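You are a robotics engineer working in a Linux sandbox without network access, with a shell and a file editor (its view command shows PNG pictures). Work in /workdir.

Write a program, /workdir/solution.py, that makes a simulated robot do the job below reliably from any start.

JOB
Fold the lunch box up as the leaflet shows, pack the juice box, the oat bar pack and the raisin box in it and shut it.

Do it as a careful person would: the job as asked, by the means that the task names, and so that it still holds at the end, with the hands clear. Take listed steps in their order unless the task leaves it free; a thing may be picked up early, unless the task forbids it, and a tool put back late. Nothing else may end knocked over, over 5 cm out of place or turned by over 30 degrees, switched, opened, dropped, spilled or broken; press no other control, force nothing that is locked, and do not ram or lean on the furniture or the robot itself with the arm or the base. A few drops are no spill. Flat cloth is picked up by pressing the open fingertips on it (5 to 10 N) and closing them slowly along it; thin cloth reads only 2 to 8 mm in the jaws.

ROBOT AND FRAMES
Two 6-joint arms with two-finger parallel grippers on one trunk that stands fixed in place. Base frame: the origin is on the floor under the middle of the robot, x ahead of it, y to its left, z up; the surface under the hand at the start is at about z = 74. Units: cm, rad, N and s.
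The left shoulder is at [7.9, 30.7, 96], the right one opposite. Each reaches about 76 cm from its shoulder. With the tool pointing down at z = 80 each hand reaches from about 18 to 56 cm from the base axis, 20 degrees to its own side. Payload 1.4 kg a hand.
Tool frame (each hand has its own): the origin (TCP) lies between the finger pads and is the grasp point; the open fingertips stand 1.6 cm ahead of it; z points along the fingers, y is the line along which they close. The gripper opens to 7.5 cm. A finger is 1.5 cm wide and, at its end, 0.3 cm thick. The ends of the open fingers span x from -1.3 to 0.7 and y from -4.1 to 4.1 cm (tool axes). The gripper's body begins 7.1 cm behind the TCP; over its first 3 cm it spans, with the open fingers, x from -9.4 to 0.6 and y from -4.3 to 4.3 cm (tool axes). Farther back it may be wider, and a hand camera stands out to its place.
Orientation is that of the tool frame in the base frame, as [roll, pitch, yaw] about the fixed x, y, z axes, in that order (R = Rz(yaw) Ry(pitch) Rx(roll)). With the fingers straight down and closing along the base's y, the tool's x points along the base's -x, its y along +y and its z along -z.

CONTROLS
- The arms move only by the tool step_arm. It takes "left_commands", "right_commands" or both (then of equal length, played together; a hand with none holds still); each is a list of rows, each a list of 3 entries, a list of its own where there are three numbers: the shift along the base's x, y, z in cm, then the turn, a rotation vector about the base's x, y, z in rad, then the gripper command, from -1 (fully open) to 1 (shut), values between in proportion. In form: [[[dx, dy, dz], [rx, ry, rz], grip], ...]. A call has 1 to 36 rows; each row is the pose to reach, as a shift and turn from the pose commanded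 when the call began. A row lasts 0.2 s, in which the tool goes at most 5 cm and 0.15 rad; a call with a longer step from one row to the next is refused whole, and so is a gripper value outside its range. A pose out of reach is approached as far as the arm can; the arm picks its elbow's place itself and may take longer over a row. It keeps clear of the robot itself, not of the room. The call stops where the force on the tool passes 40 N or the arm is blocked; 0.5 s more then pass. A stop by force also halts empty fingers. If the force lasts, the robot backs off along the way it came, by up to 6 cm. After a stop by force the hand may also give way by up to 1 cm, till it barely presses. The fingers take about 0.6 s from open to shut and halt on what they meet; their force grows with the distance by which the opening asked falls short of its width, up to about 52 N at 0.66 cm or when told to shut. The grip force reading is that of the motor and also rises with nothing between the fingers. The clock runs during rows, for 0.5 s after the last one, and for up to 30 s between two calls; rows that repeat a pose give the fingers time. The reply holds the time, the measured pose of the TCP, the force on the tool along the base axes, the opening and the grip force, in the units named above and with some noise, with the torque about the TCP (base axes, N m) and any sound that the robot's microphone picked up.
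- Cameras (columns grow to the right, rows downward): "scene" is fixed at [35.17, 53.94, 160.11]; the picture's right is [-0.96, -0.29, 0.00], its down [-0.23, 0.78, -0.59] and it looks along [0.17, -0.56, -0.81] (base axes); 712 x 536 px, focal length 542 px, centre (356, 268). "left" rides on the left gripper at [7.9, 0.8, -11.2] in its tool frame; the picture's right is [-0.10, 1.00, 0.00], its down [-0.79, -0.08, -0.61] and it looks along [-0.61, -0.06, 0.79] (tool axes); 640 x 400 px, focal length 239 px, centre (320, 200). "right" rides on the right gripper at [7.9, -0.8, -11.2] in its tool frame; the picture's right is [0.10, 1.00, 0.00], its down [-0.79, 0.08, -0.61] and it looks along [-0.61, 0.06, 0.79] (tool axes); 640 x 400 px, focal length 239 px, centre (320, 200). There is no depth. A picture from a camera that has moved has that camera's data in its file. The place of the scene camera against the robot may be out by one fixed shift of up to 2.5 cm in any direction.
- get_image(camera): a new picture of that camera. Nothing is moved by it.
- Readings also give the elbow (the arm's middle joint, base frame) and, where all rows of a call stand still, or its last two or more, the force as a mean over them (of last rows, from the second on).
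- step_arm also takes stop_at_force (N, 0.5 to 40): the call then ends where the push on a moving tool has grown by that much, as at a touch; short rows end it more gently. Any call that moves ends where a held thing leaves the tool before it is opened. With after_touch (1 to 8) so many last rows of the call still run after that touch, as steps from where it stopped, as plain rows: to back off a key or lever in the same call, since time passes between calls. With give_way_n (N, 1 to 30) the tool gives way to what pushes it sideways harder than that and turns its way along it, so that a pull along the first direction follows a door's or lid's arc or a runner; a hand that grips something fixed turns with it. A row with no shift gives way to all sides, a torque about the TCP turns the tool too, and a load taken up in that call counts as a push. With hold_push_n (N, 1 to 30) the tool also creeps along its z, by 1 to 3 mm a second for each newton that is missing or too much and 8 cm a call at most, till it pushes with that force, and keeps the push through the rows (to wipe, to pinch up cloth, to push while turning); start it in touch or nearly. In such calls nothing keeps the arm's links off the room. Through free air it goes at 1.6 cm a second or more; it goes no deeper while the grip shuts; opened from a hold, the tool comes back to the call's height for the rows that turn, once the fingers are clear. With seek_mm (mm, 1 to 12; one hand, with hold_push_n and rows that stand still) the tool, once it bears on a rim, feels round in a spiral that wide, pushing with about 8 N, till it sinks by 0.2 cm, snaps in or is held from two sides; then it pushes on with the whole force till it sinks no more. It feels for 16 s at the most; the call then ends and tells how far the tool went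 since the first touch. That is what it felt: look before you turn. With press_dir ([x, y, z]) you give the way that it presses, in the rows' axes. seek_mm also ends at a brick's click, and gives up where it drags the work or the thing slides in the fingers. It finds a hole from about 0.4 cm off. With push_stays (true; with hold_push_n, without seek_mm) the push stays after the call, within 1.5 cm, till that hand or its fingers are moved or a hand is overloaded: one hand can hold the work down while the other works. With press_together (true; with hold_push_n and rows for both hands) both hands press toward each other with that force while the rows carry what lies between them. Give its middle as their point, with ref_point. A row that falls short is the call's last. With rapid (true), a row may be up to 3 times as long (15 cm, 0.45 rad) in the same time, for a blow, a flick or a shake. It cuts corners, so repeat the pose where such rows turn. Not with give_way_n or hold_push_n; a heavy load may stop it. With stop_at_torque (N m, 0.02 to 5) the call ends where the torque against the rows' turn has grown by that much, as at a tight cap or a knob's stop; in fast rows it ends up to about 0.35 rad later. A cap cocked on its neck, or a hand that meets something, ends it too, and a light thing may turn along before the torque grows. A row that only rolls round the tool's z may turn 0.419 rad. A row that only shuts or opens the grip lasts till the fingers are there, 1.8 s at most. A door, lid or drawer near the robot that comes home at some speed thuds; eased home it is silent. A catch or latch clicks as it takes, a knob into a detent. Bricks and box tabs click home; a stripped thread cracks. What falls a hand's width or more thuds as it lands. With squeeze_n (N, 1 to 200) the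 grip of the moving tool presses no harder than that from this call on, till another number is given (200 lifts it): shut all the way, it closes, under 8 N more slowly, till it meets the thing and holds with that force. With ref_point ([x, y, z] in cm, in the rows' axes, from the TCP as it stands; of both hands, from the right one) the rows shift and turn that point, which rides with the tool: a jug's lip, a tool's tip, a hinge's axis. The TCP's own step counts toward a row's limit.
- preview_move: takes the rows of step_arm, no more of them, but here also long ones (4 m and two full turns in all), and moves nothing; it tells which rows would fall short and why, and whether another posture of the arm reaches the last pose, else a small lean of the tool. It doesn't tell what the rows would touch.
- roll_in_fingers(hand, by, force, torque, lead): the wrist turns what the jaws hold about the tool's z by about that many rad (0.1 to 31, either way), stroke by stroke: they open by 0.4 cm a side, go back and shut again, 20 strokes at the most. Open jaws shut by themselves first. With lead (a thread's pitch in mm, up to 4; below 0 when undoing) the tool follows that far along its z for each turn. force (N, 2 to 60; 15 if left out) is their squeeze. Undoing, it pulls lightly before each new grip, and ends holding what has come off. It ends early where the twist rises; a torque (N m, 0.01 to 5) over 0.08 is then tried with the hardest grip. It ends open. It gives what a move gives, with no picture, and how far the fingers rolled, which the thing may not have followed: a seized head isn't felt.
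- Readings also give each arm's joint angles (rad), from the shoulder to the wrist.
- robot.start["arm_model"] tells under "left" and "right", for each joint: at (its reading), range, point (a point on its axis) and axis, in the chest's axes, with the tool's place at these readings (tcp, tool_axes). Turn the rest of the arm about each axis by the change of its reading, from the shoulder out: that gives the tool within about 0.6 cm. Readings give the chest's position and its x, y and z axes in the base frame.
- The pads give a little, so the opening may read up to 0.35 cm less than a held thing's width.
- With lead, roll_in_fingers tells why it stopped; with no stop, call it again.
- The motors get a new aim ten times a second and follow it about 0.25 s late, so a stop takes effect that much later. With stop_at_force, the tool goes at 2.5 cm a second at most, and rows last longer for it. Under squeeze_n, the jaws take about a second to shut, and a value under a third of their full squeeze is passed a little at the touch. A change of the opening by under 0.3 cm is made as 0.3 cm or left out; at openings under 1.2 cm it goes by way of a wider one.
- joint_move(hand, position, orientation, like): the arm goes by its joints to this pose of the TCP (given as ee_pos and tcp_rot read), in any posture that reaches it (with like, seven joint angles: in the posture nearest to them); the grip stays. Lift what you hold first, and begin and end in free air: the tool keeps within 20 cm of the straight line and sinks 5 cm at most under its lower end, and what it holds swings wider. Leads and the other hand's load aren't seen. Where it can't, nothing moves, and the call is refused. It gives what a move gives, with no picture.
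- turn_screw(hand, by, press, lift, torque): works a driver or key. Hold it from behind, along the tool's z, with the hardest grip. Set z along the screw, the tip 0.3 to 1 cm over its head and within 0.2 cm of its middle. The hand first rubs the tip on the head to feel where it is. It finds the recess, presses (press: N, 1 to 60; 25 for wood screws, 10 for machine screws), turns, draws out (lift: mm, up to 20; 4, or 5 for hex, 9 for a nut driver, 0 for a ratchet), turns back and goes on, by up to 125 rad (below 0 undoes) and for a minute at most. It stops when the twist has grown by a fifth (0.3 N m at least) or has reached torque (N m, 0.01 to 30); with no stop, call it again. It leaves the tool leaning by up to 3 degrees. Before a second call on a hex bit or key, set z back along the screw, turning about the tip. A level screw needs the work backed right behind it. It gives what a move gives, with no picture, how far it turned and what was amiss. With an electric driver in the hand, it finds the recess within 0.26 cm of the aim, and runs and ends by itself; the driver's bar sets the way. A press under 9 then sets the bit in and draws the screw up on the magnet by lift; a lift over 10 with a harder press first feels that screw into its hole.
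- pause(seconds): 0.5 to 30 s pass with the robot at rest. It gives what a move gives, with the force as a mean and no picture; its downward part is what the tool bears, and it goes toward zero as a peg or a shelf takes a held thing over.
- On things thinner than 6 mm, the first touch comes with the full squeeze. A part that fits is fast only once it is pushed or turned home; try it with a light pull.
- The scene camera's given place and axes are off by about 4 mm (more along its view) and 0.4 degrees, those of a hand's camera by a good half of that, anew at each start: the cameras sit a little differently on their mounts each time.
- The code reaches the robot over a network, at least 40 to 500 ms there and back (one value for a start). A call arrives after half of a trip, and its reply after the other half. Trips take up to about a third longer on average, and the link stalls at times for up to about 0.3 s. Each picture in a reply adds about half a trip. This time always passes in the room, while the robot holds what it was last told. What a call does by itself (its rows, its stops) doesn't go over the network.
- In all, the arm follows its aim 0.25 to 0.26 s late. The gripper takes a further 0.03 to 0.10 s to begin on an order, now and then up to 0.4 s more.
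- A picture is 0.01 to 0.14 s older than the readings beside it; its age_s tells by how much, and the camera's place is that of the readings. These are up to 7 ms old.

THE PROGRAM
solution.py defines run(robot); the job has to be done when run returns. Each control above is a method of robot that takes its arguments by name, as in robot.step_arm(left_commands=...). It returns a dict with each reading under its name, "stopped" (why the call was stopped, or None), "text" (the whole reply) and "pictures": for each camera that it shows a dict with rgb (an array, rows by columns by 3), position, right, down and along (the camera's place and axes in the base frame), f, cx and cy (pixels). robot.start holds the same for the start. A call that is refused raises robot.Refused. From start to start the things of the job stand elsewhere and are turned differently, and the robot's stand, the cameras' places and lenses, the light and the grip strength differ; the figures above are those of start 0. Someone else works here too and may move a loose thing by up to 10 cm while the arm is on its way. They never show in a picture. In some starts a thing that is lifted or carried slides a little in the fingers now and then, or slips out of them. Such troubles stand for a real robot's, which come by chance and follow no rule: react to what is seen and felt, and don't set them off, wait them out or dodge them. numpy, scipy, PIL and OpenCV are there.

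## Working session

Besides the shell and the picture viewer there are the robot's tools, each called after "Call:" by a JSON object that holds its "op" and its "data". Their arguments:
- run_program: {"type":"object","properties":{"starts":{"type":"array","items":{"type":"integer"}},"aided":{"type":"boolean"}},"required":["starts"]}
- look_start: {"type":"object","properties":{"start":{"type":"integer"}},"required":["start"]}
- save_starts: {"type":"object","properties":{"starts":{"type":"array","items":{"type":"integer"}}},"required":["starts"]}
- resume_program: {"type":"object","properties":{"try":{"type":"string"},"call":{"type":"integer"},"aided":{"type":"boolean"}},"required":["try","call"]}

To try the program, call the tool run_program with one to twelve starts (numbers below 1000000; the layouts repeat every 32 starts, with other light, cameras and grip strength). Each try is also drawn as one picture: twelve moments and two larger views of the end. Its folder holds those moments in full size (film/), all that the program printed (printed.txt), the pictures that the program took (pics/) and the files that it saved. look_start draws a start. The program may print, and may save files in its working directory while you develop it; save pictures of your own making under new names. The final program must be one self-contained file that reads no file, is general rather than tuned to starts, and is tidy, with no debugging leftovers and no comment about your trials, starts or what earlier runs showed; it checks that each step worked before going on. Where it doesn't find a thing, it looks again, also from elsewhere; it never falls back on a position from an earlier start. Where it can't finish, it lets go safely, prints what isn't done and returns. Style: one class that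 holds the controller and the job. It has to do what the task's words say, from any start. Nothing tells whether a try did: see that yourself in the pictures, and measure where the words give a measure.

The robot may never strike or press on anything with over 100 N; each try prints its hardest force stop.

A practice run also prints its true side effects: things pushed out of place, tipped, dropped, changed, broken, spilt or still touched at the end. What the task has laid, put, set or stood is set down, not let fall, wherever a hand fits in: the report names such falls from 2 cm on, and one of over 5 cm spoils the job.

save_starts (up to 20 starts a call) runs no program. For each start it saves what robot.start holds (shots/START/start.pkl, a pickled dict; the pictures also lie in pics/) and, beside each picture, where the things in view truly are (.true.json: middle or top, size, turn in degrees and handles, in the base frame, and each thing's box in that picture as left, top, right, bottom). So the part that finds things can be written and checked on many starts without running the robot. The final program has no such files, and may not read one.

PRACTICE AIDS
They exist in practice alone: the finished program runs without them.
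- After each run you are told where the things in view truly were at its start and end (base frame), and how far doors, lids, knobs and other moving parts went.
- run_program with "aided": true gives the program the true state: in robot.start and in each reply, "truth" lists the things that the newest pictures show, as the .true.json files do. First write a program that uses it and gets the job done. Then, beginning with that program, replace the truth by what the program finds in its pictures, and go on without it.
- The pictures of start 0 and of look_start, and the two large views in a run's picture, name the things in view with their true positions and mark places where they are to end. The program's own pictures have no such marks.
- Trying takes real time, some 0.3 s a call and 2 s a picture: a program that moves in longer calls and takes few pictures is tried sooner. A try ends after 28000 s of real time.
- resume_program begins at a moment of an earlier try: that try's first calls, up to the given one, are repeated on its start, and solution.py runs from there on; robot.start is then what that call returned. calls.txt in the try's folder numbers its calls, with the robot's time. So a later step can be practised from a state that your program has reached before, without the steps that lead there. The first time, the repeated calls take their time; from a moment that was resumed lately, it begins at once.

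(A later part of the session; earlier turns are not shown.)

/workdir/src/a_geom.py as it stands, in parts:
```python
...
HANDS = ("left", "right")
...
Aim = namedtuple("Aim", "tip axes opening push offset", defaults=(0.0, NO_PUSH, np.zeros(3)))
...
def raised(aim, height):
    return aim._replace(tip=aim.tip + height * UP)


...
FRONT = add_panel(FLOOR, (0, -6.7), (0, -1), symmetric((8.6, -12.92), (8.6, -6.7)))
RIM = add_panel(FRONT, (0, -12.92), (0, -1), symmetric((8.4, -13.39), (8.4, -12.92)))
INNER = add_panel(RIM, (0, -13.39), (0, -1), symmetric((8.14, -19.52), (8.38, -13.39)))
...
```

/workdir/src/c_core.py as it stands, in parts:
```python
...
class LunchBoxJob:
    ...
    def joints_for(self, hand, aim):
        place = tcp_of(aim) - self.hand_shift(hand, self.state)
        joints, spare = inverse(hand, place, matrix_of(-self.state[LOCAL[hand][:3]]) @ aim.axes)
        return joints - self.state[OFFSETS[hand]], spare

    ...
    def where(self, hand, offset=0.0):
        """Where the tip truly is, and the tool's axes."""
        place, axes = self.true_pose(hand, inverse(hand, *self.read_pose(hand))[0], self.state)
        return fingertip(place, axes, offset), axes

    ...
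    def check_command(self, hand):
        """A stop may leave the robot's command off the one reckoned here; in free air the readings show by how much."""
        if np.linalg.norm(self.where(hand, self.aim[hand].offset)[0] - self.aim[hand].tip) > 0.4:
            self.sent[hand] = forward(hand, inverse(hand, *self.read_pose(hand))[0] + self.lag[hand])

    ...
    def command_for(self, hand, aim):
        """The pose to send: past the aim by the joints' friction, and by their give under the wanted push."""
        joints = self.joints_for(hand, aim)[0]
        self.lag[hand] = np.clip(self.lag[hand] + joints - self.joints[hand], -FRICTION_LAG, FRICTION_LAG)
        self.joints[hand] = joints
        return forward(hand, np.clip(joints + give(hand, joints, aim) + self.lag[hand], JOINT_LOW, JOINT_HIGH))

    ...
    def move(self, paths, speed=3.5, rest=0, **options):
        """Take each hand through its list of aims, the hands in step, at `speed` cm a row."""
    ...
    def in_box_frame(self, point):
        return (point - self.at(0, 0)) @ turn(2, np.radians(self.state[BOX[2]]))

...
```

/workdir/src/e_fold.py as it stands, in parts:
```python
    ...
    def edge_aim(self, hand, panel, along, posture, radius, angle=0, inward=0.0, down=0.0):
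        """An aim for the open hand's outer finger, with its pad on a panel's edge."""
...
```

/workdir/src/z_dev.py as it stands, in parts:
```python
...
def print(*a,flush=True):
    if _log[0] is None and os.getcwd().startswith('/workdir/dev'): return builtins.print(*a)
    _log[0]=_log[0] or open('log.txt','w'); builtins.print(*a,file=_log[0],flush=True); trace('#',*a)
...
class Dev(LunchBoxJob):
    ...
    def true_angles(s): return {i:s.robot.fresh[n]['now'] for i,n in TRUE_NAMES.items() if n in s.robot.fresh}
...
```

Call:
{"op": "run_program", "data": {"starts": [30,19,9,28,6,29], "aided": true}}

```text
start 30: the program ran to its end; ended at 1261 s after 408 calls; force stops 0; side effects: none; picture: runs/091_start30/film.png
truly, at the start (base frame, cm): lunch box middle [33.7, 10.5, 74.1], turned 7.0 degrees; juice box middle [57.3, -16.0, 75.5], turned 112.0 degrees; lunch box inside top [33.7, 10.6, 74.2], turned 7.0 degrees; oat bar pack middle [36.5, -17.1, 74.9], turned -93.0 degrees; raisin box middle [48.0, -19.6, 75.0], turned 1.0 degrees; lunch box left side middle [22.1, 9.0, 74.1], turned to -0.0 degrees (shut 90.0, open 0.0); lunch box left front ear middle [23.3, -0.3, 74.1], turned to -0.0 degrees (shut 90.0, open 0.0); lunch box front wall middle [34.9, 0.7, 74.1], turned to -0.0 degrees (shut 90.0, open 0.0); lunch box left back ear middle [20.9, 18.4, 74.1], turned to 0.0 degrees (shut 90.0, open 0.0); lunch box wall top middle [35.3, -2.6, 74.1], turned to -0.0 degrees (shut 90.0, open 0.0); lunch box back wall middle [32.4, 20.2, 74.1], turned to -0.0 degrees (shut 90.0, open 0.0); lunch box inner wall middle [35.7, -5.8, 74.1], turned to -0.0 degrees (shut 90.0, open 0.0); lunch box right side middle [45.3, 12.0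, 74.1], turned to -0.0 degrees (shut 90.0, open 0.0); lunch box right front ear middle [46.4, 2.6, 74.1], turned to -0.0 degrees (shut 90.0, open 0.0); lunch box left lid wing middle [20.7, 28.6, 74.1], turned to 0.0 degrees (shut 90.0, open 0.0); lunch box right back ear middle [44.1, 21.3, 74.1], turned to 0.0 degrees (shut 90.0, open 0.0)
truly, at the end (base frame, cm): lunch box middle [35.4, 6.8, 74.1], turned -8.0 degrees; juice box middle [45.0, -29.7, 75.5], turned -91.0 degrees; lunch box inside top [35.4, 6.9, 74.2], turned -8.0 degrees; oat bar pack middle [37.0, -29.6, 74.9], turned -90.0 degrees; raisin box middle [30.2, -29.2, 75.0], turned 90.0 degrees; lunch box left lid wing middle [27.5, 27.6, 74.1], turned to 0.2 degrees (shut 90.0, open 0.0); lunch box lid flap middle [39.2, 34.8, 74.1], turned to 0.8 degrees (shut 90.0, open 0.0); lunch box lid middle [38.0, 25.9, 74.1], turned to 0.1 degrees (shut 90.0, open 0.0); lunch box right lid wing middle [46.2, 25.1, 76.4], turned to 89.6 degrees (shut 90.0, open 0.0); lunch box left back ear middle [29.8, 14.0, 77.8], turned to 91.9 degrees (shut 90.0, open 0.0); lunch box back wall middle [36.7, 16.5, 74.1], turned to -0.1 degrees (shut 90.0, open 0.0); lunch box right back ear middle [42.0, 12.4, 77.3], turned to 91.1 degrees (shut 90.0, open 0.0); lunch box left side middle [26.1, 8.0, 77.1], turned to 75.1 degrees (shut 90.0, open 0.0); lunch box inner wall middle [33.8, -5.1, 78.9], turned to 50.5 degrees (shut 90.0, open 0.0); lunch box wall top middle [33.7, -6.0, 75.8], turned to 43.9 degrees (shut 90.0, open 0.0); lunch box front wall middle [34.1, -2.9, 74.9], turned to 14.0 degrees (shut 90.0, open 0.0)
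truly, parts that move: lunch box left side turns from 90 (shut) to 0 (open) degrees: -0 at the start, -0 to 154.7 on the way, 75.1 at the end; lunch box left front ear turns from 90 (shut) to 0 (open) degrees: -0 at the start, -47.1 to 155.9 on the way, 88.4 at the end; lunch box front wall turns from 90 (shut) to 0 (open) degrees: -0 at the start, -3.1 to 90.4 on the way, 14 at the end; lunch box left back ear turns from 90 (shut) to 0 (open) degrees: 0 at the start, -47.1 to 164.6 on the way, 91.9 at the end; lunch box wall top turns from 90 (shut) to 0 (open) degrees: -0 at the start, -0.3 to 98.8 on the way, 43.9 at the end; lunch box back wall turns from 90 (shut) to 0 (open) degrees: -0 at the start, -1.7 to 1 on the way, -0.1 at the end; lunch box inner wall turns from 90 (shut) to 0 (open) degrees: -0 at the start, -0.2 to 107.3 on the way, 50.5 at the end; lunch box right side turns from 90 (shut) to 0 (open) degrees: -0 at the start, -0 to 147.6 on the way, 87.6 at the end

start 19: the program ran to its end; ended at 1211 s after 387 calls; force stops 0; side effects: none; picture: runs/091_start19/film.png
truly, at the start (base frame, cm): lunch box middle [33.9, 14.6, 74.1], turned 175.0 degrees; juice box middle [40.8, -33.8, 75.5], turned -166.0 degrees; lunch box inside top [33.8, 14.5, 74.2], turned 175.0 degrees; oat bar pack middle [27.1, -24.2, 74.9], turned -127.0 degrees; raisin box middle [24.5, -35.6, 75.0], turned 88.0 degrees; lunch box back wall middle [33.1, 4.8, 74.1], turned to -0.0 degrees (shut 90.0, open 0.0); lunch box right back ear middle [21.5, 6.1, 74.1], turned to 0.0 degrees (shut 90.0, open 0.0); lunch box right lid wing middle [21.7, -4.1, 74.1], turned to 0.0 degrees (shut 90.0, open 0.0); lunch box lid middle [32.3, -4.6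, 74.1], turned to 0.0 degrees (shut 90.0, open 0.0); lunch box right side middle [22.2, 15.5, 74.1], turned to -0.0 degrees (shut 90.0, open 0.0); lunch box lid flap middle [31.6, -13.6, 74.1], turned to -0.0 degrees (shut 90.0, open 0.0); lunch box left back ear middle [44.7, 4.3, 74.1], turned to 0.0 degrees (shut 90.0, open 0.0); lunch box left lid wing middle [42.8, -5.8, 74.1], turned to 0.0 degrees (shut 90.0, open 0.0); lunch box left side middle [45.5, 13.6, 74.1], turned to -0.0 degrees (shut 90.0, open 0.0); lunch box right front ear middle [23.0, 24.9, 74.1], turned to -0.0 degrees (shut 90.0, open 0.0); lunch box front wall middle [34.6, 24.4, 74.1], turned to -0.0 degrees (shut 90.0, open 0.0)
truly, at the end (base frame, cm): lunch box middle [40.3, 10.3, 74.1], turned 0.0 degrees; juice box middle [40.8, -33.8, 75.5], turned -166.0 degrees; lunch box inside top [40.3, 10.4, 74.2], turned 0.0 degrees; oat bar pack middle [29.9, -29.7, 74.9], turned -91.0 degrees; raisin box middle [50.8, -30.0, 75.0], turned 90.0 degrees; lunch box left lid wing middle [29.7, 29.9, 74.1], turned to 0.5 degrees (shut 90.0, open 0.0); lunch box lid flap middle [40.3, 38.6, 74.1], turned to 0.2 degrees (shut 90.0, open 0.0); lunch box lid middle [40.3, 29.6, 74.1], turned to 0.3 degrees (shut 90.0, open 0.0); lunch box left back ear middle [34.4, 16.7, 77.4], turned to 92.1 degrees (shut 90.0, open 0.0); lunch box back wall middle [40.3, 20.1, 74.1], turned to -0.4 degrees (shut 90.0, open 0.0); lunch box right lid wing middle [50.8, 29.9, 74.1], turned to 1.2 degrees (shut 90.0, open 0.0); lunch box right back ear middle [46.1, 16.8, 77.3], turned to 89.6 degrees (shut 90.0, open 0.0); lunch box left side middle [31.4, 10.3, 77.2], turned to 85.5 degrees (shut 90.0, open 0.0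); lunch box right side middle [49.0, 10.3, 77.2], turned to 87.4 degrees (shut 90.0, open 0.0); lunch box left front ear middle [34.3, 3.4, 77.4], turned to 82.4 degrees (shut 90.0, open 0.0)
truly, parts that move: lunch box back wall turns from 90 (shut) to 0 (open) degrees: -0 at the start, -1 to 0.8 on the way, -0.4 at the end; lunch box right back ear turns from 90 (shut) to 0 (open) degrees: 0 at the start, -19.5 to 164.2 on the way, 89.6 at the end; lunch box right lid wing turns from 90 (shut) to 0 (open) degrees: 0 at the start, -0.1 to 1.2 on the way, 1.2 at the end; lunch box lid turns from 90 (shut) to 0 (open) degrees: 0 at the start, -0.1 to 0.5 on the way, 0.3 at the end; lunch box right side turns from 90 (shut) to 0 (open) degrees: -0 at the start, -0 to 146.5 on the way, 87.4 at the end; lunch box lid flap turns from 90 (shut) to 0 (open) degrees: -0 at the start, -0 to 0.2 on the way, 0.2 at the end; lunch box left back ear turns from 90 (shut) to 0 (open) degrees: 0 at the start, -27.7 to 166.1 on the way, 92.1 at the end; lunch box left lid wing turns from 90 (shut) to 0 (open) degrees: 0 at the start, 0 to 0.6 on the way, 0.5 at the end

start 9: the program ran to its end; ended at 1448 s after 502 calls; force stops 0; side effects: none; picture: runs/091_start9/film.png
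truly, at the start (base frame, cm): lunch box middle [46.4, 16.8, 74.1], turned 59.0 degrees; juice box middle [48.1, -15.3, 75.5], turned 29.0 degrees; lunch box inside top [46.3, 16.8, 74.2], turned 59.0 degrees; oat bar pack middle [62.6, -16.4, 74.9], turned 98.0 degrees; raisin box middle [42.6, -25.3, 75.0], turned 133.0 degrees; lunch box left back ear middle [32.3, 11.6, 74.1], turned to 0.0 degrees (shut 90.0, open 0.0); lunch box left lid wing middle [24.1, 17.9, 74.1], turned to 0.0 degrees (shut 90.0, open 0.0); lunch box left side middle [40.3, 6.8, 74.1], turned to -0.0 degrees (shut 90.0, open 0.0); lunch box back wall middle [38.0, 21.9, 74.1], turned to -0.0 degrees (shut 90.0, open 0.0); lunch box lid middle [29.9, 26.7, 74.1], turned to -0.0 degrees (shut 90.0, open 0.0); lunch box left front ear middle [48.4, 1.9, 74.1], turned to -0.0 degrees (shut 90.0, open 0.0); lunch box lid flap middle [22.1, 31.4, 74.1], turned to -0.0 degrees (shut 90.0, open 0.0); lunch box right back ear middle [44.3, 31.6, 74.1], turned to 0.0 degrees (shut 90.0, open 0.0); lunch box front wall middle [54.8, 11.7, 74.1], turned to -0.0 degrees (shut 90.0, open 0.0); lunch box right lid wing middle [35.0, 36.0, 74.1], turned to 0.0 degrees (shut 90.0, open 0.0); lunch box right side middle [52.4, 26.8, 74.1], turned to -0.0 degrees (shut 90.0, open 0.0)
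truly, at the end (base frame, cm): lunch box wall top middle [38.9, -7.0, 80.3], turned to 79.5 degrees (shut 90.0, open 0.0); lunch box front wall middle [38.9, -7.3, 77.2], turned to 89.6 degrees (shut 90.0, open 0.0); lunch box inner wall middle [38.9, -6.8, 77.3], turned to 99.8 degrees (shut 90.0, open 0.0); lunch box back wall middle [38.6, 6.3, 77.2], turned to 88.1 degrees (shut 90.0, open 0.0); lunch box left lid wing middle [30.5, -0.5, 77.9], turned to 90.0 degrees (shut 90.0, open 0.0); lunch box left side middle [30.1, -0.7, 77.2], turned to 89.5 degrees (shut 90.0, open 0.0)
truly, parts that move: lunch box left back ear turns from 90 (shut) to 0 (open) degrees: 0 at the start, -34.3 to 164.9 on the way, 89.9 at the end; lunch box left lid wing turns from 90 (shut) to 0 (open) degrees: 0 at the start, 0 to 167.5 on the way, 90 at the end; lunch box left side turns from 90 (shut) to 0 (open) degrees: -0 at the start, -0 to 151.8 on the way, 89.5 at the end; lunch box back wall turns from 90 (shut) to 0 (open) degrees: -0 at the start, -3.7 to 90.4 on the way, 88.1 at the end; lunch box lid turns from 90 (shut) to 0 (open) degrees: -0 at the start, -5.9 to 92.7 on the way, 92.7 at the end; lunch box left front ear turns from 90 (shut) to 0 (open) degrees: -0 at the start, -34.4 to 156.8 on the way, 89.6 at the end; lunch box lid flap turns from 90 (shut) to 0 (open) degrees: -0 at the start, -0 to 124.8 on the way, 87.3 at the end; lunch box right back ear turns from 90 (shut) to 0 (open) degrees: 0 at the start, -15.4 to 159.7 on the way, 89.8 at the end

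start 28: the program ran to its end; ended at 1132 s after 344 calls; force stops 0; side effects: none; picture: runs/091_start28/film.png
truly, at the start (base frame, cm): lunch box middle [41.7, 1.2, 74.1], turned 22.0 degrees; juice box middle [38.1, -18.2, 75.6], turned 116.0 degrees; lunch box inside top [41.7, 1.3, 74.2], turned 22.0 degrees; oat bar pack middle [26.0, -17.0, 74.9], turned -35.0 degrees; raisin box middle [53.1, -23.9, 75.0], turned 116.0 degrees; lunch box left back ear middle [27.4, 5.5, 74.1], turned to -0.0 degrees (shut 90.0, open 0.0); lunch box left side middle [30.9, -3.2, 74.1], turned to 0.0 degrees (shut 90.0, open 0.0); lunch box left lid wing middle [24.5, 15.4, 74.1], turned to 0.0 degrees (shut 90.0, open 0.0); lunch box back wall middle [38.0, 10.3, 74.1], turned to 0.0 degrees (shut 90.0, open 0.0); lunch box left front ear middle [34.4, -11.9, 74.1], turned to -0.0 degrees (shut 90.0, open 0.0); lunch box lid middle [34.5, 19.0, 74.1], turned to -0.0 degrees (shut 90.0, open 0.0); lunch box front wall middle [45.4, -7.9, 74.1], turned to 0.0 degrees (shut 90.0, open 0.0); lunch box inner wall middle [47.9, -14.1, 74.1], turned to -0.0 degrees (shut 90.0, open 0.0); lunch box wall top middle [46.7, -11.0, 74.1], turned to -0.0 degrees (shut 90.0, open 0.0); lunch box right back ear middle [49.0, 14.3, 74.1], turned to 0.0 degrees (shut 90.0, open 0.0); lunch box lid flap middle [31.1, 27.4, 74.1], turned to -0.0 degrees (shut 90.0, open 0.0)
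truly, at the end (base frame, cm): lunch box middle [39.9, 8.0, 74.1], turned 2.0 degrees; juice box middle [37.9, -29.8, 75.5], turned 89.0 degrees; lunch box inside top [39.9, 8.2, 74.2], turned 2.0 degrees; oat bar pack middle [45.1, -29.6, 74.9], turned 90.0 degrees; raisin box middle [30.1, -29.7, 75.0], turned 89.0 degrees; lunch box lid flap middle [38.9, 36.3, 74.1], turned to 0.2 degrees (shut 90.0, open 0.0); lunch box left lid wing middle [28.6, 27.3, 74.1], turned to 0.1 degrees (shut 90.0, open 0.0); lunch box lid middle [39.2, 27.3, 74.1], turned to 0.2 degrees (shut 90.0, open 0.0); lunch box left back ear middle [34.0, 14.2, 77.2], turned to 92.7 degrees (shut 90.0, open 0.0); lunch box right lid wing middle [49.8, 28.1, 74.1], turned to 1.2 degrees (shut 90.0, open 0.0); lunch box back wall middle [39.6, 17.9, 74.1], turned to -0.3 degrees (shut 90.0, open 0.0); lunch box right back ear middle [45.4, 14.6, 77.3], turned to 91.5 degrees (shut 90.0, open 0.0); lunch box left side middle [31.3, 7.7, 77.2], turned to 89.9 degrees (shut 90.0, open 0.0); lunch box wall top middle [40.3, -3.3, 78.5], turned to 22.6 degrees (shut 90.0, open 0.0); lunch box right side middle [48.6, 8.4, 77.2], turned to 88.8 degrees (shut 90.0, open 0.0)
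truly, parts that move: lunch box left back ear turns from 90 (shut) to 0 (open) degrees: -0 at the start, -27.3 to 166 on the way, 92.7 at the end; lunch box left side turns from 90 (shut) to 0 (open) degrees: 0 at the start, 0 to 149.1 on the way, 89.9 at the end; lunch box left lid wing turns from 90 (shut) to 0 (open) degrees: 0 at the start, 0 to 0.2 on the way, 0.1 at the end; lunch box back wall turns from 90 (shut) to 0 (open) degrees: 0 at the start, -0.9 to 3.4 on the way, -0.3 at the end; lunch box left front ear turns from 90 (shut) to 0 (open) degrees: -0 at the start, -27.3 to 156.9 on the way, 89.2 at the end; lunch box lid turns from 90 (shut) to 0 (open) degrees: -0 at the start, -0.3 to 0.2 on the way, 0.2 at the end; lunch box front wall turns from 90 (shut) to 0 (open) degrees: 0 at the start, -1.8 to 90.4 on the way, 42.8 at the end; lunch box inner wall turns from 90 (shut) to 0 (open) degrees: -0 at the start, -0.6 to 120 on the way, 70.6 at the end

start 6: the program ran to its end; ended at 1227 s after 409 calls; force stops 0; side effects: none; picture: runs/091_start6/film.png
truly, at the start (base frame, cm): lunch box middle [37.6, 10.2, 74.1], turned -1.0 degrees; juice box middle [51.6, -23.3, 75.5], turned -148.0 degrees; lunch box inside top [37.6, 10.3, 74.2], turned -1.0 degrees; oat bar pack middle [35.7, -11.0, 75.0], turned 86.0 degrees; raisin box middle [65.8, -5.1, 75.0], turned 175.0 degrees; lunch box left side middle [25.9, 10.5, 74.1], turned to -0.0 degrees (shut 90.0, open 0.0); lunch box left back ear middle [26.1, 19.9, 74.1], turned to 0.0 degrees (shut 90.0, open 0.0); lunch box back wall middle [37.8, 20.0, 74.1], turned to -0.0 degrees (shut 90.0, open 0.0); lunch box left front ear middle [25.7, 1.1, 74.1],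 turned to -0.0 degrees (shut 90.0, open 0.0); lunch box front wall middle [37.4, 0.4, 74.1], turned to -0.0 degrees (shut 90.0, open 0.0); lunch box wall top middle [37.3, -2.9, 74.1], turned to -0.0 degrees (shut 90.0, open 0.0); lunch box right side middle [49.3, 10.0, 74.1], turned to -0.0 degrees (shut 90.0, open 0.0); lunch box inner wall middle [37.2, -6.2, 74.1], turned to -0.0 degrees (shut 90.0, open 0.0); lunch box left lid wing middle [27.4, 30.1, 74.1], turned to 0.0 degrees (shut 90.0, open 0.0); lunch box lid middle [38.0, 29.5, 74.1], turned to -0.0 degrees (shut 90.0, open 0.0); lunch box right back ear middle [49.5, 19.4, 74.1], turned to 0.0 degrees (shut 90.0, open 0.0)
truly, at the end (base frame, cm): lunch box wall top middle [39.1, -7.0, 80.3], turned to 87.0 degrees (shut 90.0, open 0.0); lunch box front wall middle [39.1, -7.2, 77.2], turned to 89.6 degrees (shut 90.0, open 0.0); lunch box inner wall middle [39.1, -6.7, 77.3], turned to 92.3 degrees (shut 90.0, open 0.0); lunch box back wall middle [39.1, 6.4, 77.2], turned to 88.1 degrees (shut 90.0, open 0.0)
truly, parts that move: lunch box left side turns from 90 (shut) to 0 (open) degrees: -0 at the start, -0 to 151.7 on the way, 90.2 at the end; lunch box left back ear turns from 90 (shut) to 0 (open) degrees: 0 at the start, -33.9 to 164.2 on the way, 89.9 at the end; lunch box back wall turns from 90 (shut) to 0 (open) degrees: -0 at the start, -0.6 to 90.4 on the way, 88.1 at the end; lunch box left front ear turns from 90 (shut) to 0 (open) degrees: -0 at the start, -34 to 157.2 on the way, 89.6 at the end; lunch box front wall turns from 90 (shut) to 0 (open) degrees: -0 at the start, -1.8 to 90.4 on the way, 89.6 at the end; lunch box wall top turns from 90 (shut) to 0 (open) degrees: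 -0 at the start, -0.3 to 90.4 on the way, 87 at the end; lunch box right side turns from 90 (shut) to 0 (open) degrees: -0 at the start, -0 to 146.3 on the way, 89.4 at the end; lunch box inner wall turns from 90 (shut) to 0 (open) degrees: -0 at the start, -0.3 to 92.8 on the way, 92.3 at the end

start 29: the program ran to its end; ended at 1372 s after 434 calls; force stops 0; side effects: none; picture: runs/091_start29/film.png
truly, at the start (base frame, cm): lunch box middle [50.9, 19.4, 74.1], turned 144.0 degrees; juice box middle [63.7, -16.1, 75.5], turned -61.0 degrees; lunch box inside top [50.8, 19.3, 74.2], turned 144.0 degrees; oat bar pack middle [64.0, -6.6, 74.9], turned 166.0 degrees; raisin box middle [44.8, -16.2, 75.0], turned -20.0 degrees; lunch box lid flap middle [34.2, -3.4, 74.1], turned to -0.0 degrees (shut 90.0, open 0.0); lunch box right back ear middle [35.9, 18.7, 74.1], turned to 0.0 degrees (shut 90.0, open 0.0); lunch box lid middle [39.5, 3.9, 74.1], turned to -0.0 degrees (shut 90.0, open 0.0); lunch box right lid wing middle [30.8, 9.8, 74.1], turned to 0.0 degrees (shut 90.0, open 0.0); lunch box left lid wing middle [47.9, -2.7, 74.1], turned to 0.0 degrees (shut 90.0, open 0.0); lunch box right side middle [41.5, 26.3, 74.1], turned to -0.0 degrees (shut 90.0, open 0.0); lunch box back wall middle [45.1, 11.5, 74.1], turned to -0.0 degrees (shut 90.0, open 0.0); lunch box left back ear middle [54.8, 4.9, 74.1], turned to 0.0 degrees (shut 90.0, open 0.0); lunch box right front ear middle [47.0, 33.9, 74.1], turned to -0.0 degrees (shut 90.0, open 0.0); lunch box front wall middle [56.7, 27.4, 74.1], turned to -0.0 degrees (shut 90.0, open 0.0); lunch box left side middle [60.4, 12.5, 74.1], turned to -0.0 degrees (shut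 90.0, open 0.0)
truly, at the end (base frame, cm): lunch box wall top middle [41.6, -6.9, 80.3], turned to 82.3 degrees (shut 90.0, open 0.0); lunch box front wall middle [41.6, -7.1, 77.2], turned to 89.6 degrees (shut 90.0, open 0.0); lunch box inner wall middle [41.6, -6.6, 77.3], turned to 97.0 degrees (shut 90.0, open 0.0); lunch box back wall middle [41.6, 6.4, 77.2], turned to 88.2 degrees (shut 90.0, open 0.0); lunch box lid flap middle [41.6, -6.3, 77.4], turned to 87.1 degrees (shut 90.0, open 0.0)
truly, parts that move: lunch box lid flap turns from 90 (shut) to 0 (open) degrees: -0 at the start, -0 to 123.1 on the way, 87.1 at the end; lunch box right back ear turns from 90 (shut) to 0 (open) degrees: 0 at the start, -22.8 to 162 on the way, 89.6 at the end; lunch box lid turns from 90 (shut) to 0 (open) degrees: -0 at the start, -7.4 to 92.9 on the way, 92.9 at the end; lunch box right lid wing turns from 90 (shut) to 0 (open) degrees: 0 at the start, 0 to 166.2 on the way, 92.8 at the end; lunch box left lid wing turns from 90 (shut) to 0 (open) degrees: 0 at the start, 0 to 161.9 on the way, 89.4 at the end; lunch box right side turns from 90 (shut) to 0 (open) degrees: -0 at the start, -0 to 147.5 on the way, 89.4 at the end; lunch box back wall turns from 90 (shut) to 0 (open) degrees: -0 at the start, -0.9 to 90.4 on the way, 88.2 at the end; lunch box left back ear turns from 90 (shut) to 0 (open) degrees: 0 at the start, -29.1 to 164.8 on the way, 90.5 at the end
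```

```bash
cd /workdir/runs; for s in 19 28 30; do echo "--- $s"; grep -v "^ look\|^ sight" 091_start$s/log.txt | sed -n '/== 8/,$p' | cut -c1-150 | head -24; done; for s in 9 6 29; do echo "--- $s"; grep "Trouble\|Not done\|The lunch\|  !" 091_start$s/log.txt | cut -c1-140; done
```

```text
--- 19
== 8 the front wall call 244 t 759 real 1277 cpu 111
 decide 271 True [37.6  6.6 -3.5] (37.9 6.7 -4.0) F=0(0.1) R=1(6.0) I=23(17.6)
Trouble with the front wall: the inner wall's tabs did not click
 decide 297 True [37.3  5.8 -1.5] (37.5 5.7 -2.0) F=52(51.5) R=18(54.4) I=92(54.2)
Trouble with the front wall: the inner wall's tabs did not click
 decide 334 True [37.8  7.4 -2.9] (38.0 7.3 -3.0) F=51(51.2) R=18(13.1) I=72(74.5)
   ! 346 {'stopped': 'stopped in row 2 (right hand): the held thing left the tool; the commanded pose is now the measured one'}
   ! 347 {'stopped': 'stopped in row 1 (right hand): the held thing left the tool; the commanded pose is now the measured one'}
   ! 363 {'stopped': 'stopped in row 3 (right hand): the held thing left the tool; the commanded pose is now the measured one'}
   ! 368 {'stopped': 'stopped in row 6 (right hand): the arm was blocked; the commanded pose is now the measured one'}
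Trouble with the front wall: stopped in row 6 (right hand): the arm was blocked; the commanded pose is now the measured one
 decide 377 True [40.1 10.4  0.3] (40.3 10.3 0.0) F=42(41.6) R=14(12.9) I=74(74.3)
Trouble with the front wall: the card cannot be slid from where it lies
 decide 385 True [40.1 10.6  0.4] (40.3 10.3 0.0) F=41(41.6) R=14(12.9) I=75(74.3)
Trouble with the front wall: the card cannot be slid from where it lies
Not done: the front wall, the far wing, the near wing, the flap, the back wall, packing the juice box, packing the oat bar pack, packing the raisin bo
--- 28
== 8 the front wall call 194 t 630 real 1140 cpu 92
 decide 221 True [38.   6.4 -2.5] (38.5 6.9 -3.0) F=-0(0.8) R=-0(-1.0) I=-0(-0.6)
 decide 231 True [37.9  6.3 -2.5] (38.5 6.9 -3.0) F=0(0.5) R=0(-0.7) I=0(-0.3)
 decide 241 True [37.8  6.2 -1.8] (38.5 6.9 -3.0) F=-1(0.6) R=0(-0.9) I=10(-0.3)
 decide 251 True [37.9  6.3 -2.1] (38.5 6.9 -3.0) F=1(0.6) R=0(-1.0) I=0(0.2)
 decide 261 True [37.9  6.2 -2. ] (38.5 6.9 -3.0) F=-0(0.1) R=1(4.5) I=17(9.8)
Trouble with the front wall: the inner wall's tabs did not click
 decide 290 True [38.2  5.2 -0.2] (38.6 5.5 0.0) F=52(51.3) R=24(58.4) I=85(47.9)
   ! 317 {'stopped': 'stopped in row 6 (right hand): the arm was blocked; the commanded pose is now the measured one'}
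Trouble with the front wall: stopped in row 6 (right hand): the arm was blocked; the commanded pose is now the measured one
 decide 326 True [39.5  7.7  2.2] (39.9 8.0 2.0) F=43(42.8) R=20(22.6) I=75(70.6)
Trouble with the front wall: the card cannot be slid from where it lies
 decide 334 True [39.5  7.8  2.2] (39.9 8.0 2.0) F=43(42.8) R=17(22.6) I=78(70.6)
Trouble with the front wall: the card cannot be slid from where it lies
 decide 342 True [39.5  7.7  2.1] (39.9 8.0 2.0) F=44(42.8) R=17(22.6) I=78(70.6)
Trouble with the front wall: the card cannot be slid from where it lies
Not done: the front wall, the far wing, the near wing, the flap, the back wall, packing the juice box, packing the oat bar pack, packing the raisin bo
--- 30
== 8 the front wall call 252 t 750 real 1247 cpu 100
 decide 289 True [37.3  5.6 -1.2] (37.5 6.2 -2.0) F=-0(-0.0) R=1(6.3) I=22(16.7)
Trouble with the front wall: the inner wall's tabs did not click
 decide 316 True [37.8  6.3 -1.5] (37.9 6.7 -2.0) F=89(89.6) R=87(73.8) I=90(103.3)
== 9 the far wing call 316 t 916 real 1524 cpu 142
   pin room 2.2
 decide 339 True [31.2  0.1 -9.2] (31.3 0.5 -9.0) Ef+=94(88.5) F=89(51.5) R=87(51.8) I=89(58.5) W+=31(30.0)
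== 10 the near wing call 348 t 1042 real 1684 cpu 155
Trouble with the near wing: the front wall is not in the jaws
 decide 366 True [37.4  6.4 -8.7] (37.4 6.7 -9.0) Ef-=84(88.5) F=89(13.2) R=89(43.7) I=94(50.3) W-=0(0.3)
Trouble with the near wing: the front wall is not in the jaws
 decide 378 True [37.4  6.4 -8.7] (37.4 6.7 -9.0) Ef-=83(88.5) F=89(13.2) R=89(43.7) I=95(50.3) W-=6(0.3)
Trouble with the near wing: the front wall is not in the jaws
 decide 390 True [37.3  6.4 -8.9] (37.3 6.7 -9.0) Ef-=83(88.5) F=89(13.3) R=89(43.7) I=95(50.3) W-=6(0.3)
Trouble with the near wing: the front wall is not in the jaws
 decide 402 True [35.4  6.7 -7.4] (35.4 6.8 -8.0) Ef-=83(88.4) F=89(14.0) R=88(43.9) I=95(50.5) W-=0(0.2)
Trouble with the near wing: the front wall is not in the jaws
Not done: the near wing, the flap, the back wall, packing the juice box, packing the oat bar pack, packing the raisin box, shutting the lid
--- 9
Trouble with the front wall: the front wall's edge could not be lifted
   ! 326 {'stopped': 'stopped in row 1 (right hand): the held thing left the tool; the commanded pose is now the measured one'}
   ! 332 {'heard': 'click, click'}
The lunch box is folded, packed and shut.
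--- 6
   ! 240 {'heard': 'click, click'}
The lunch box is folded, packed and shut.
--- 29
   ! 264 {'heard': 'click, click'}
The lunch box is folded, packed and shut.
```

```bash
cd /workdir/runs; for s in 091_start6 091_start29 091_start19 091_start30; do echo "--- $s"; grep -h "^[0-9]* [0-9]* \(raise_front\|insist\|seat_tabs\)" $s/trace.txt | awk '!($3=="raise_front" && seen) {print} $3=="seat_tabs"{seen=1} $3=="raise_front" && seen {exit}' | sed 's/aim//; s/push/p/; s/  */ /g; s/\[ /[/g' | cut -d' ' -f1,3,6- | cut -c1-120 | tail -13; done
```

```text
--- 091_start6
226 insist [-6. -4.4 8.9] p [0.1 0.9 -0.3] err [-0. -0.1 -0.3] F [1.5, -0.9, -0.5] w 6.95
227 insist [-6. -3.4 7.7] p [0.1 1. -1. ] err [-0.1 -0.4 -0.2] F [-1.6, -3.3, 1.7] w 6.95
228 insist [-6. -2.9 6.5] p [0.2 0.8 -0.9] err [-0. 0. 0.3] F [-2.3, -2.8, 2.7] w 6.16
231 insist [-6. -2.9 5.2] p [-0. -0.7 -1.9] err [0.1 -0.2 -0. ] F [-3.2, -2.4, 3.5] w 5.47
232 insist [-6. -3.3 4.2] p [-0.2 -1. -1.6] err [-0.1 -0.2 0.1] F [-0.3, -0.1, 2.5] w 4.48
233 insist [-6. -4. 3.3] p [-0.1 -1.2 -1.3] err [-0.1 -0.3 0. ] F [-0.1, -0.3, 0.9] w 3.38
234 insist [-6. -4.9 2.7] p [0.1 -0.1 -0.4] err [-0.1 -0.2 0.3] F [-0.1, 0.5, 1.2] w 2.2
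235 seat_tabs [2.5 -6.5 8.2] p [0. 0. 0.] err [-0. 0.3 1.1] F [-1.1, -1.6, 4.5] w 1.52
236 seat_tabs [4.4 -6.5 5.2] p [0. 0. -10.] err [-0. 0.2 1. ] F [-1.2, -0.7, 15.0] w 1.52
237 seat_tabs [4.4 -6.5 5.2] p [0. 0. -16.] err [-0.1 0.1 0.9] F [-3.0, -0.5, 19.9] w 1.52
238 seat_tabs [4.4 -6.5 5.2] p [0. 0. -22.] err [-0.3 0.1 0.7] F [-1.2, 0.4, 24.7] w 1.52
239 seat_tabs [4.4 -6.5 5.2] p [0. 0. -26.] err [-0.3 0.1 0.4] F [-1.8, 0.5, 27.7] w 1.52
240 seat_tabs [4.4 -6.5 15.2] p [0. 0. 0.] err [0. -0.1 -0.1] F [-1.2, -1.3, 0.2] w 2.96
--- 091_start29
251 raise_front [-6. -6.5 7.8] p [0.1 1.5 0. ] err [0.2 0.3 0.5] F [-0.8, -1.5, 1.9] w 6.01
252 insist [-6. -4.4 8.9] p [0. 0.5 -0.8] err [0.1 -0.1 -0.2] F [2.0, -1.3, -1.2] w 6.95
253 insist [-6. -3.4 7.7] p [-0.1 0.6 -1.7] err [0.1 -0.2 -0.2] F [-2.8, -3.0, 2.0] w 6.96
254 insist [-6. -2.9 6.5] p [-0.2 0.2 -1.6] err [-0. -0.2 0.1] F [-0.5, -1.3, 2.4] w 6.16
257 insist [-6. -2.9 5.2] p [-0. -0.7 -1.9] err [-0. -0.3 0.1] F [-3.7, -2.2, 3.3] w 5.47
258 insist [-6. -3.3 4.2] p [-0. -0.9 -1.6] err [0. -0.1 0.1] F [0.5, 0.2, 2.2] w 4.58
259 insist [-6. -4. 3.3] p [-0.1 -1.2 -1.4] err [-0. -0.3 -0. ] F [-0.7, -0.1, 1.2] w 3.38
260 insist [-6. -4.9 2.7] p [0. -0.2 -0.5] err [0. -0.1 0.2] F [-0.7, -0.2, 1.7] w 2.2
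261 seat_tabs [2.5 -6.5 8.2] p [0. 0. 0.] err [0.1 0.3 0.4] F [0.5, -0.3, 1.7] w 1.04
262 seat_tabs [4.4 -6.5 5.2] p [0. 0. -10.] err [0.5 0.4 1.6] F [-3.6, -1.1, 14.5] w 0.6
263 seat_tabs [4.4 -6.5 5.2] p [0. 0. -16.] err [0.4 0.5 1.3] F [-4.2, -0.2, 17.8] w 0.64
264 seat_tabs [4.4 -6.5 5.2] p [0. 0. -22.] err [0.3 0.5 0.9] F [-4.5, 0.3, 24.2] w 0.63
265 seat_tabs [4.4 -6.5 15.2] p [0. 0. 0.] err [1.7 1.1 0. ] F [2.0, 1.0, 0.4] w 2.96
--- 091_start19
274 insist [-6. -4.4 8.9] p [0. 0.5 -0.8] err [-0.2 -0.2 -0.4] F [-1.0, -2.0, 1.5] w 6.96
275 insist [-6. -3.4 7.7] p [0.2 0.7 -1.5] err [-0.2 -0.3 -0.2] F [-1.8, -4.0, 1.6] w 6.96
276 insist [-6. -2.9 6.5] p [0.4 0.5 -1.2] err [-0.1 -0.1 0.1] F [-1.7, -2.3, 1.9] w 6.2
279 insist [-6. -2.9 5.2] p [-0. -0.7 -1.9] err [-0.1 -0.1 0.1] F [-0.6, -1.0, 3.1] w 5.52
280 insist [-6. -3.3 4.2] p [0.1 -1.1 -1.7] err [-0.1 -0.4 -0. ] F [-0.8, -0.8, 2.9] w 4.52
281 insist [-6. -4. 3.3] p [0.2 -1. -1.3] err [-0.1 -0.2 0. ] F [0.0, -0.4, 2.2] w 3.42
282 insist [-6. -4.9 2.7] p [0.3 -0.1 -0.5] err [0.1 -0.2 0.1] F [-1.7, -0.7, 2.0] w 2.0
283 seat_tabs [2.5 -6.5 8.2] p [0. 0. 0.] err [0.1 0.5 1.2] F [-0.4, -1.7, 5.7] w 1.6
284 seat_tabs [4.4 -6.5 5.2] p [0. 0. -10.] err [0. 0.2 0.9] F [0.9, 1.1, 13.0] w 1.44
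285 seat_tabs [4.4 -6.5 5.2] p [0. 0. -16.] err [-0. 0.2 0.8] F [1.7, 1.8, 17.8] w 1.44
286 seat_tabs [4.4 -6.5 5.2] p [0. 0. -22.] err [-0.2 0.2 0.6] F [2.3, 1.4, 23.4] w 1.44
287 seat_tabs [4.4 -6.5 5.2] p [0. 0. -26.] err [-0.2 0.2 0.4] F [-1.7, -0.6, 27.5] w 1.44
288 seat_tabs [4.4 -6.5 15.2] p [0. 0. 0.] err [-0. -0.1 -0.1] F [-0.8, 0.0, -0.8] w 3.0
--- 091_start30
293 insist [-6. -4.4 8.9] p [0.1 0.9 -0.2] err [-0. -0.1 -0.4] F [-0.9, -2.0, -0.4] w 6.89
294 insist [-6. -3.4 7.7] p [0.1 0.9 -0.8] err [-0.1 -0.2 -0.1] F [-1.4, -2.7, 1.5] w 6.89
295 insist [-6. -2.9 6.5] p [0.2 0.5 -0.8] err [-0. 0.1 0.2] F [-1.4, -2.2, 2.4] w 6.2
298 insist [-6. -2.9 5.2] p [-0. -0.7 -1.9] err [-0. -0. -0.1] F [-0.3, -1.0, 2.1] w 5.51
299 insist [-6. -3.3 4.2] p [0. -1.2 -1.5] err [-0.2 -0.3 -0.1] F [-1.3, 0.0, 1.9] w 4.51
300 insist [-6. -4. 3.3] p [0.2 -1.3 -0.9] err [-0.1 -0.2 0. ] F [-0.7, 0.1, 1.6] w 3.42
301 insist [-6. -4.9 2.7] p [0.4 -0.3 -0. ] err [0.2 -0. 0.1] F [-3.3, -2.4, 2.6] w 2.2
302 seat_tabs [2.5 -6.5 8.2] p [0. 0. 0.] err [0. 0.5 1.4] F [-0.9, -3.1, 6.6] w 1.65
303 seat_tabs [4.4 -6.5 5.2] p [0. 0. -10.] err [-0. 0.3 1.2] F [-1.7, 0.6, 15.3] w 1.65
304 seat_tabs [4.4 -6.5 5.2] p [0. 0. -16.] err [-0.1 0.4 1. ] F [-3.3, 0.5, 20.0] w 1.66
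305 seat_tabs [4.4 -6.5 5.2] p [0. 0. -22.] err [-0.2 0.4 0.9] F [-5.8, -0.4, 24.9] w 1.66
306 seat_tabs [4.4 -6.5 5.2] p [0. 0. -26.] err [-0.3 0.3 0.4] F [-3.8, -0.8, 28.2] w 1.66
307 seat_tabs [4.4 -6.5 15.2] p [0. 0. 0.] err [0.1 0. -0.2] F [-0.6, -0.5, -0.5] w 3.02
```

```bash
cd /workdir/runs; for s in 091_start6 091_start29 091_start19 091_start30 091_start28 091_start9; do echo "--- $s"; grep -h "^[0-9]* [0-9]* stroke r\|^#  decide" $s/trace.txt | sed -n '/stroke r/,$p' | awk '/decide/{ if (s!="") print s, $(NF-2),$(NF-1),$NF; s=""; n=0; next} {n++; if (n%4==2||n%4==3) {e=$0; sub(/.*err /,"",e); sub(/ w .*/,"",e); gsub(/ +/," ",e); sub(/\[ /,"[",e); sub(/F \[[^,]*, /,"",e); s=s " " e " |"}}' | cut -c1-200; done; grep -h "decide\|look 2[0-9][0-9] r" 091_start9/log.txt | sed -n 5,14p | cut -c1-110
```

```text
--- 091_start6
 [-0.1 0.4 -0.2] -12.2, 1.1] | [0.6 3.7 -1. ] -0.2, -0.9] | [-0.1 0.3 -0.2] -10.0, 1.7] | [-0.2 -0.7 -0.3] -3.3, 0.7] | F=0(0.0) R=1(5.9) I=24(18.7)
--- 091_start29
 [-0. 0.4 -0.1] -8.9, 1.4] | [0.8 4.1 -1.1] -0.3, 0.5] | [-0. 0.4 -0. ] -6.4, 0.1] | [-0.1 -0.6 -0.3] -3.0, 0.6] | F=0(-0.0) R=1(5.1) I=26(20.7)
--- 091_start19
 [-0.1 0.4 -0.2] -12.5, -0.5] | [0.8 3.9 -0.7] 0.8, 0.6] | [-0.2 0.3 -0.2] -8.4, -1.5] | [-0.3 -0.6 -0.3] -2.2, 0.7] | F=0(0.1) R=1(6.0) I=23(17.6)
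--- 091_start30
 [-0.2 0.5 -0.1] -11.4, 1.1] | [0.6 3.7 -0.9] -2.4, 0.9] | [-0.1 0.4 -0.1] -7.9, 1.7] | [-0.3 -0.6 -0.4] -1.1, 0.9] | F=-0(-0.0) R=1(6.3) I=22(16.7)
--- 091_start28
 [-0.2 0.4 -0.1] -11.8, 1.5] | [0.8 3.2 -1.2] 0.0, -0.3] | [-0.1 0.4 -0.1] -8.4, 0.5] | [0.2 0.5 -0.6] -1.0, -1.0] | F=-0(0.8) R=-0(-1.0) I=-0(-0.6)
 [-0.1 0.6 -0.1] -11.5, 1.7] | [1.1 4. -1.4] -2.7, 0.1] | [0. 0.5 -0.1] -9.0, 0.7] | [0.3 0.7 -0.8] -1.1, 0.3] | F=0(0.5) R=0(-0.7) I=0(-0.3)
 [0. 0.6 -0.1] -10.4, -0.5] | [0.8 3.3 -1.3] -0.9, 0.6] | [-0.2 0.5 -0.1] -5.9, 0.6] | [0.1 0.4 -0.4] -2.2, -0.2] | F=-1(0.6) R=0(-0.9) I=10(-0.3)
 [-0.1 0.8 -0.1] -12.7, 0.8] | [0.8 3.4 -1.3] -0.6, 0.3] | [-0.1 0.7 -0.1] -8.0, -1.3] | [0.2 0.6 -0.7] -0.8, 0.9] | F=1(0.6) R=0(-1.0) I=0(0.2)
 [-0.1 0.6 -0.1] -5.8, 1.2] | [-0.1 -0.5 -0.8] -6.7, 2.2] | [-0. 0.6 -0.2] -5.4, 1.3] | [-0. -1. -0.] -3.3, 1.2] | F=-0(0.1) R=1(4.5) I=17(9.8)
--- 091_start9
 [0.1 0.3 -0. ] -12.2, -0.1] | [1.1 3.9 -0.8] -1.9, 0.2] | [0. 0.2 -0.1] -8.7, 0.9] | [0.3 0.6 -0.2] -2.2, -0.9] | F=-1(0.6) R=0(-0.7) I=10(-0.7)
 [1.9 7.2 1. ] 2.6, -1.3] | [0.9 4.1 -0.9] -0.2, -0.6] | [0.2 0.6 -0.1] -8.3, -0.9] | [0.2 0.6 -0.5] -1.1, 1.0] | F=0(0.5) R=0(-0.3) I=0(-0.3)
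 [1.9 5.8 0.5] -1.4, -0.3] | [0.9 3.4 -0.7] -0.5, -0.1] | [1.2 3.9 0.4] -1.9, -0.3] | [0.3 0.5 -0.1] -1.2, 0.1] | F=-1(-0.0) R=0(-0.1) I=8(0.1)
 [2.2 6.7 0.9] -1.3, -0.9] | [1.2 4.1 -0.8] -1.1, -0.1] | [1.6 4.9 0.4] -1.5, 1.0] | [0.3 0.6 -0.2] -1.3, -0.1] | F=-1(0.0) R=0(-0.1) I=9(0.0)
 [1.5 5.2 0.4] -1.6, -0.1] | [1. 3.2 -0.5] 0.7, -2.0] | [1. 3.6 0.1] 1.1, -0.5] | [0.3 0.4 0.1] -1.2, 0.4] | F=-1(0.0) R=0(-0.1) I=10(0.0)
 [0.1 0.4 -0.1] -10.5, 2.0] | [0.8 3.6 -1.2] -0.1, -0.6] | [0.1 0.4 -0.1] -10.1, 0.6] | [0.3 0.6 -0.8] -1.2, 0.0] | F=0(0.6) R=0(-0.3) I=0(-0.2)
 [0.4 0.6 -0.1] -11.7, 0.4] | [0.5 -0.7 -1.3] -7.1, 2.7] | [0.2 0.7 -0.1] -6.6, 0.6] | [0.1 -0.4 -0.8] -3.9, 0.6] | F=0(0.0) R=1(0.5) I=23(21.7)
 decide 230 True [37.9  6.  -2.1] (38.2 6.5 -2.0) F=-1(0.6) R=0(-0.7) I=10(-0.7)
 decide 240 True [38.   6.  -2.8] (38.2 6.5 -2.0) F=0(0.5) R=0(-0.3) I=0(-0.3)
 decide 250 True [38.2  5.9 -3.6] (38.2 6.4 -2.0) S+=87(81.4) F=-1(-0.0) R=0(-0.1) I=8(0.1)
 decide 260 True [38.2  5.8 -3. ] (38.2 6.4 -2.0) S+=87(79.5) F=-1(0.0) R=0(-0.1) I=9(0.0)
 decide 270 True [38.1  5.6 -2.8] (38.2 6.4 -2.0) S+=87(79.5) F=-1(0.0) R=0(-0.1) I=10(0.0)
 decide 280 True [38.3  6.1 -2.7] (38.2 6.3 -2.0) F=1(0.0) R=0(-0.1) I=0(0.0)
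 look 287 r 88/145 box [38.2  6.1 -2.7] (38.2 6.3 -2.0 t0) 
 decide 297 True [38.2  6.  -1.9] (38.2 6.4 -2.0) F=0(0.6) R=0(-0.3) I=0(-0.2)
 decide 307 True [38.2  5.9 -1.2] (38.2 6.5 -2.0) F=0(0.0) R=1(0.5) I=23(21.7)
 decide 357 True [36.7  0.  -8.4] (36.7 0.1 -8.0) R=90(84.9) I=90(94.4) W+=28(28.0)
```

```bash
cd /workdir/runs; grep "^[0-9]* [0-9]* catch_front" 091_start28/trace.txt | head -1 | cut -c1-60; grep "look 2[01][0-9] r" 091_start28/log.txt | cut -c1-80;  grep "^[0-9]* [0-9]* catch_front" 091_start9/trace.txt | head -1 | cut -c1-60; for s in 091_start6 091_start29 091_start19 091_start30 091_start28 091_start9; do grep -h "^[0-9]* [0-9]* stroke l" $s/trace.txt | awk '{n++; if (n%4==3) {e=$0; sub(/.*err \[ */,"",e); split(e,a,/[] ]+/); printf "%.1f%s", sqrt(a[1]^2+a[2]^2), (n%8==7?" | ":",")}} END{print ""}'; done
cd /workdir; cat >> src/z_dev.py <<'E'
def dev_at(robot, rundir, step, n):
    """State at call n (a look) of a logged run."""
    j=Dev(robot,f'/workdir/runs/{rundir}/ck_{step}.pkl'); r=[r for r in pickle.load(open(f'/workdir/runs/{rundir}/log.pkl','rb')) if r['n']<=n][-1]
    j.state,j.cov=r['after'].copy(),r['cov'].copy(); j.robot.n=n
    for h in HANDS:
        j.aim[h]=Aim(*r['aim'][h]); j.joints[h]=j.joints_for(h,j.aim[h])[0]; j.lag[h]=np.zeros(6); j.sent[h]=j.command_for(h,j.aim[h]); j.check_command(h) if not j.aim[h].push.any() else 0
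    return j
E
cat > dev/h1.py <<'E'
def run(robot):
    j=dev_at(robot,'091_start28',8,211); h='right'; L=6.13
    def truth():
        j.robot.get_image(camera='right'); t=j.true_angles(); return '%.1f/%.1f/%.1f'%tuple(t.get(i,np.nan) for i in (FRONT,RIM,INNER))
    def err(): return (j.in_box_frame(j.where(h,j.aim[h].offset)[0])-j.in_box_frame(j.aim[h].tip))[1:]
    for down,P0,P1,dz,sp in ((3,4,4,0,.25),(3,5,7,0,.25),(3,7,7,0,.25),(3,9,9,0,.25),(1.5,11,11,0,.25),(3,5,7,0,.6),(3,3,5,0,.25),(3,5,7,.4,.25),(3,5,7,-.4,.25),(5,6,8,0,.25),(3,7,7,0,.1)):
        aim=lambda *a: raised(j.edge_aim(h,INNER,0,(0,0,0),*a),dz)
        j.move({h:[raised(aim(L+1),1)]})
        j.move({h:[aim(L+1,0,0,down),aim(L-.3,0,0,down),aim(L-.3,0,P0,down)]},speed=.6); out=[err(),truth()]
        j.move({h:[aim(L-.3,0,P0,0),aim(L-.3,12,P1,0)]},speed=sp); out+=[err(),truth()]
        j.move({h:[aim(L-.3,26,P1,0)]},speed=sp); out+=[err(),truth()]
        j.move({h:[aim(L-.3,26),raised(aim(L+1.5,20),1)]},speed=1.5)
        print((down,P0,P1,dz,sp),*out,'rest',truth())
E
./mk h1
```

```text
210 674 catch_front r 17 aim [ -0.  -20.5   4.9] push [0. 0.
 look 203 r 184/235 box [38.   6.6 -2.6] (38.5 6.9 -3.0 t0) 
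 look 211 r 109/167 box [38.   6.6 -2.6] (38.5 6.9 -3.0 t0) 
218 628 catch_front r 17 aim [ -0.  -20.5   4.9] push [0. 0.
0.3,1.1 | 0.4,1.0 | 0.4,0.7 | 0.4,0.9 | 0.4,0.4 | 
0.4,0.8 | 0.3,0.9 | 0.4,1.1 | 0.7,0.9 | 0.3,0.4 | 
0.5,1.3 | 4.9,0.9 | 
0.2,1.3 | 5.4,0.6 | 0.2,0.8 | 
0.5,1.2 | 5.3,0.6 | 
5.2,0.1 | 0.7,1.0 | 0.3,0.5 | 0.3,0.8 | 0.4,0.4 | 
```

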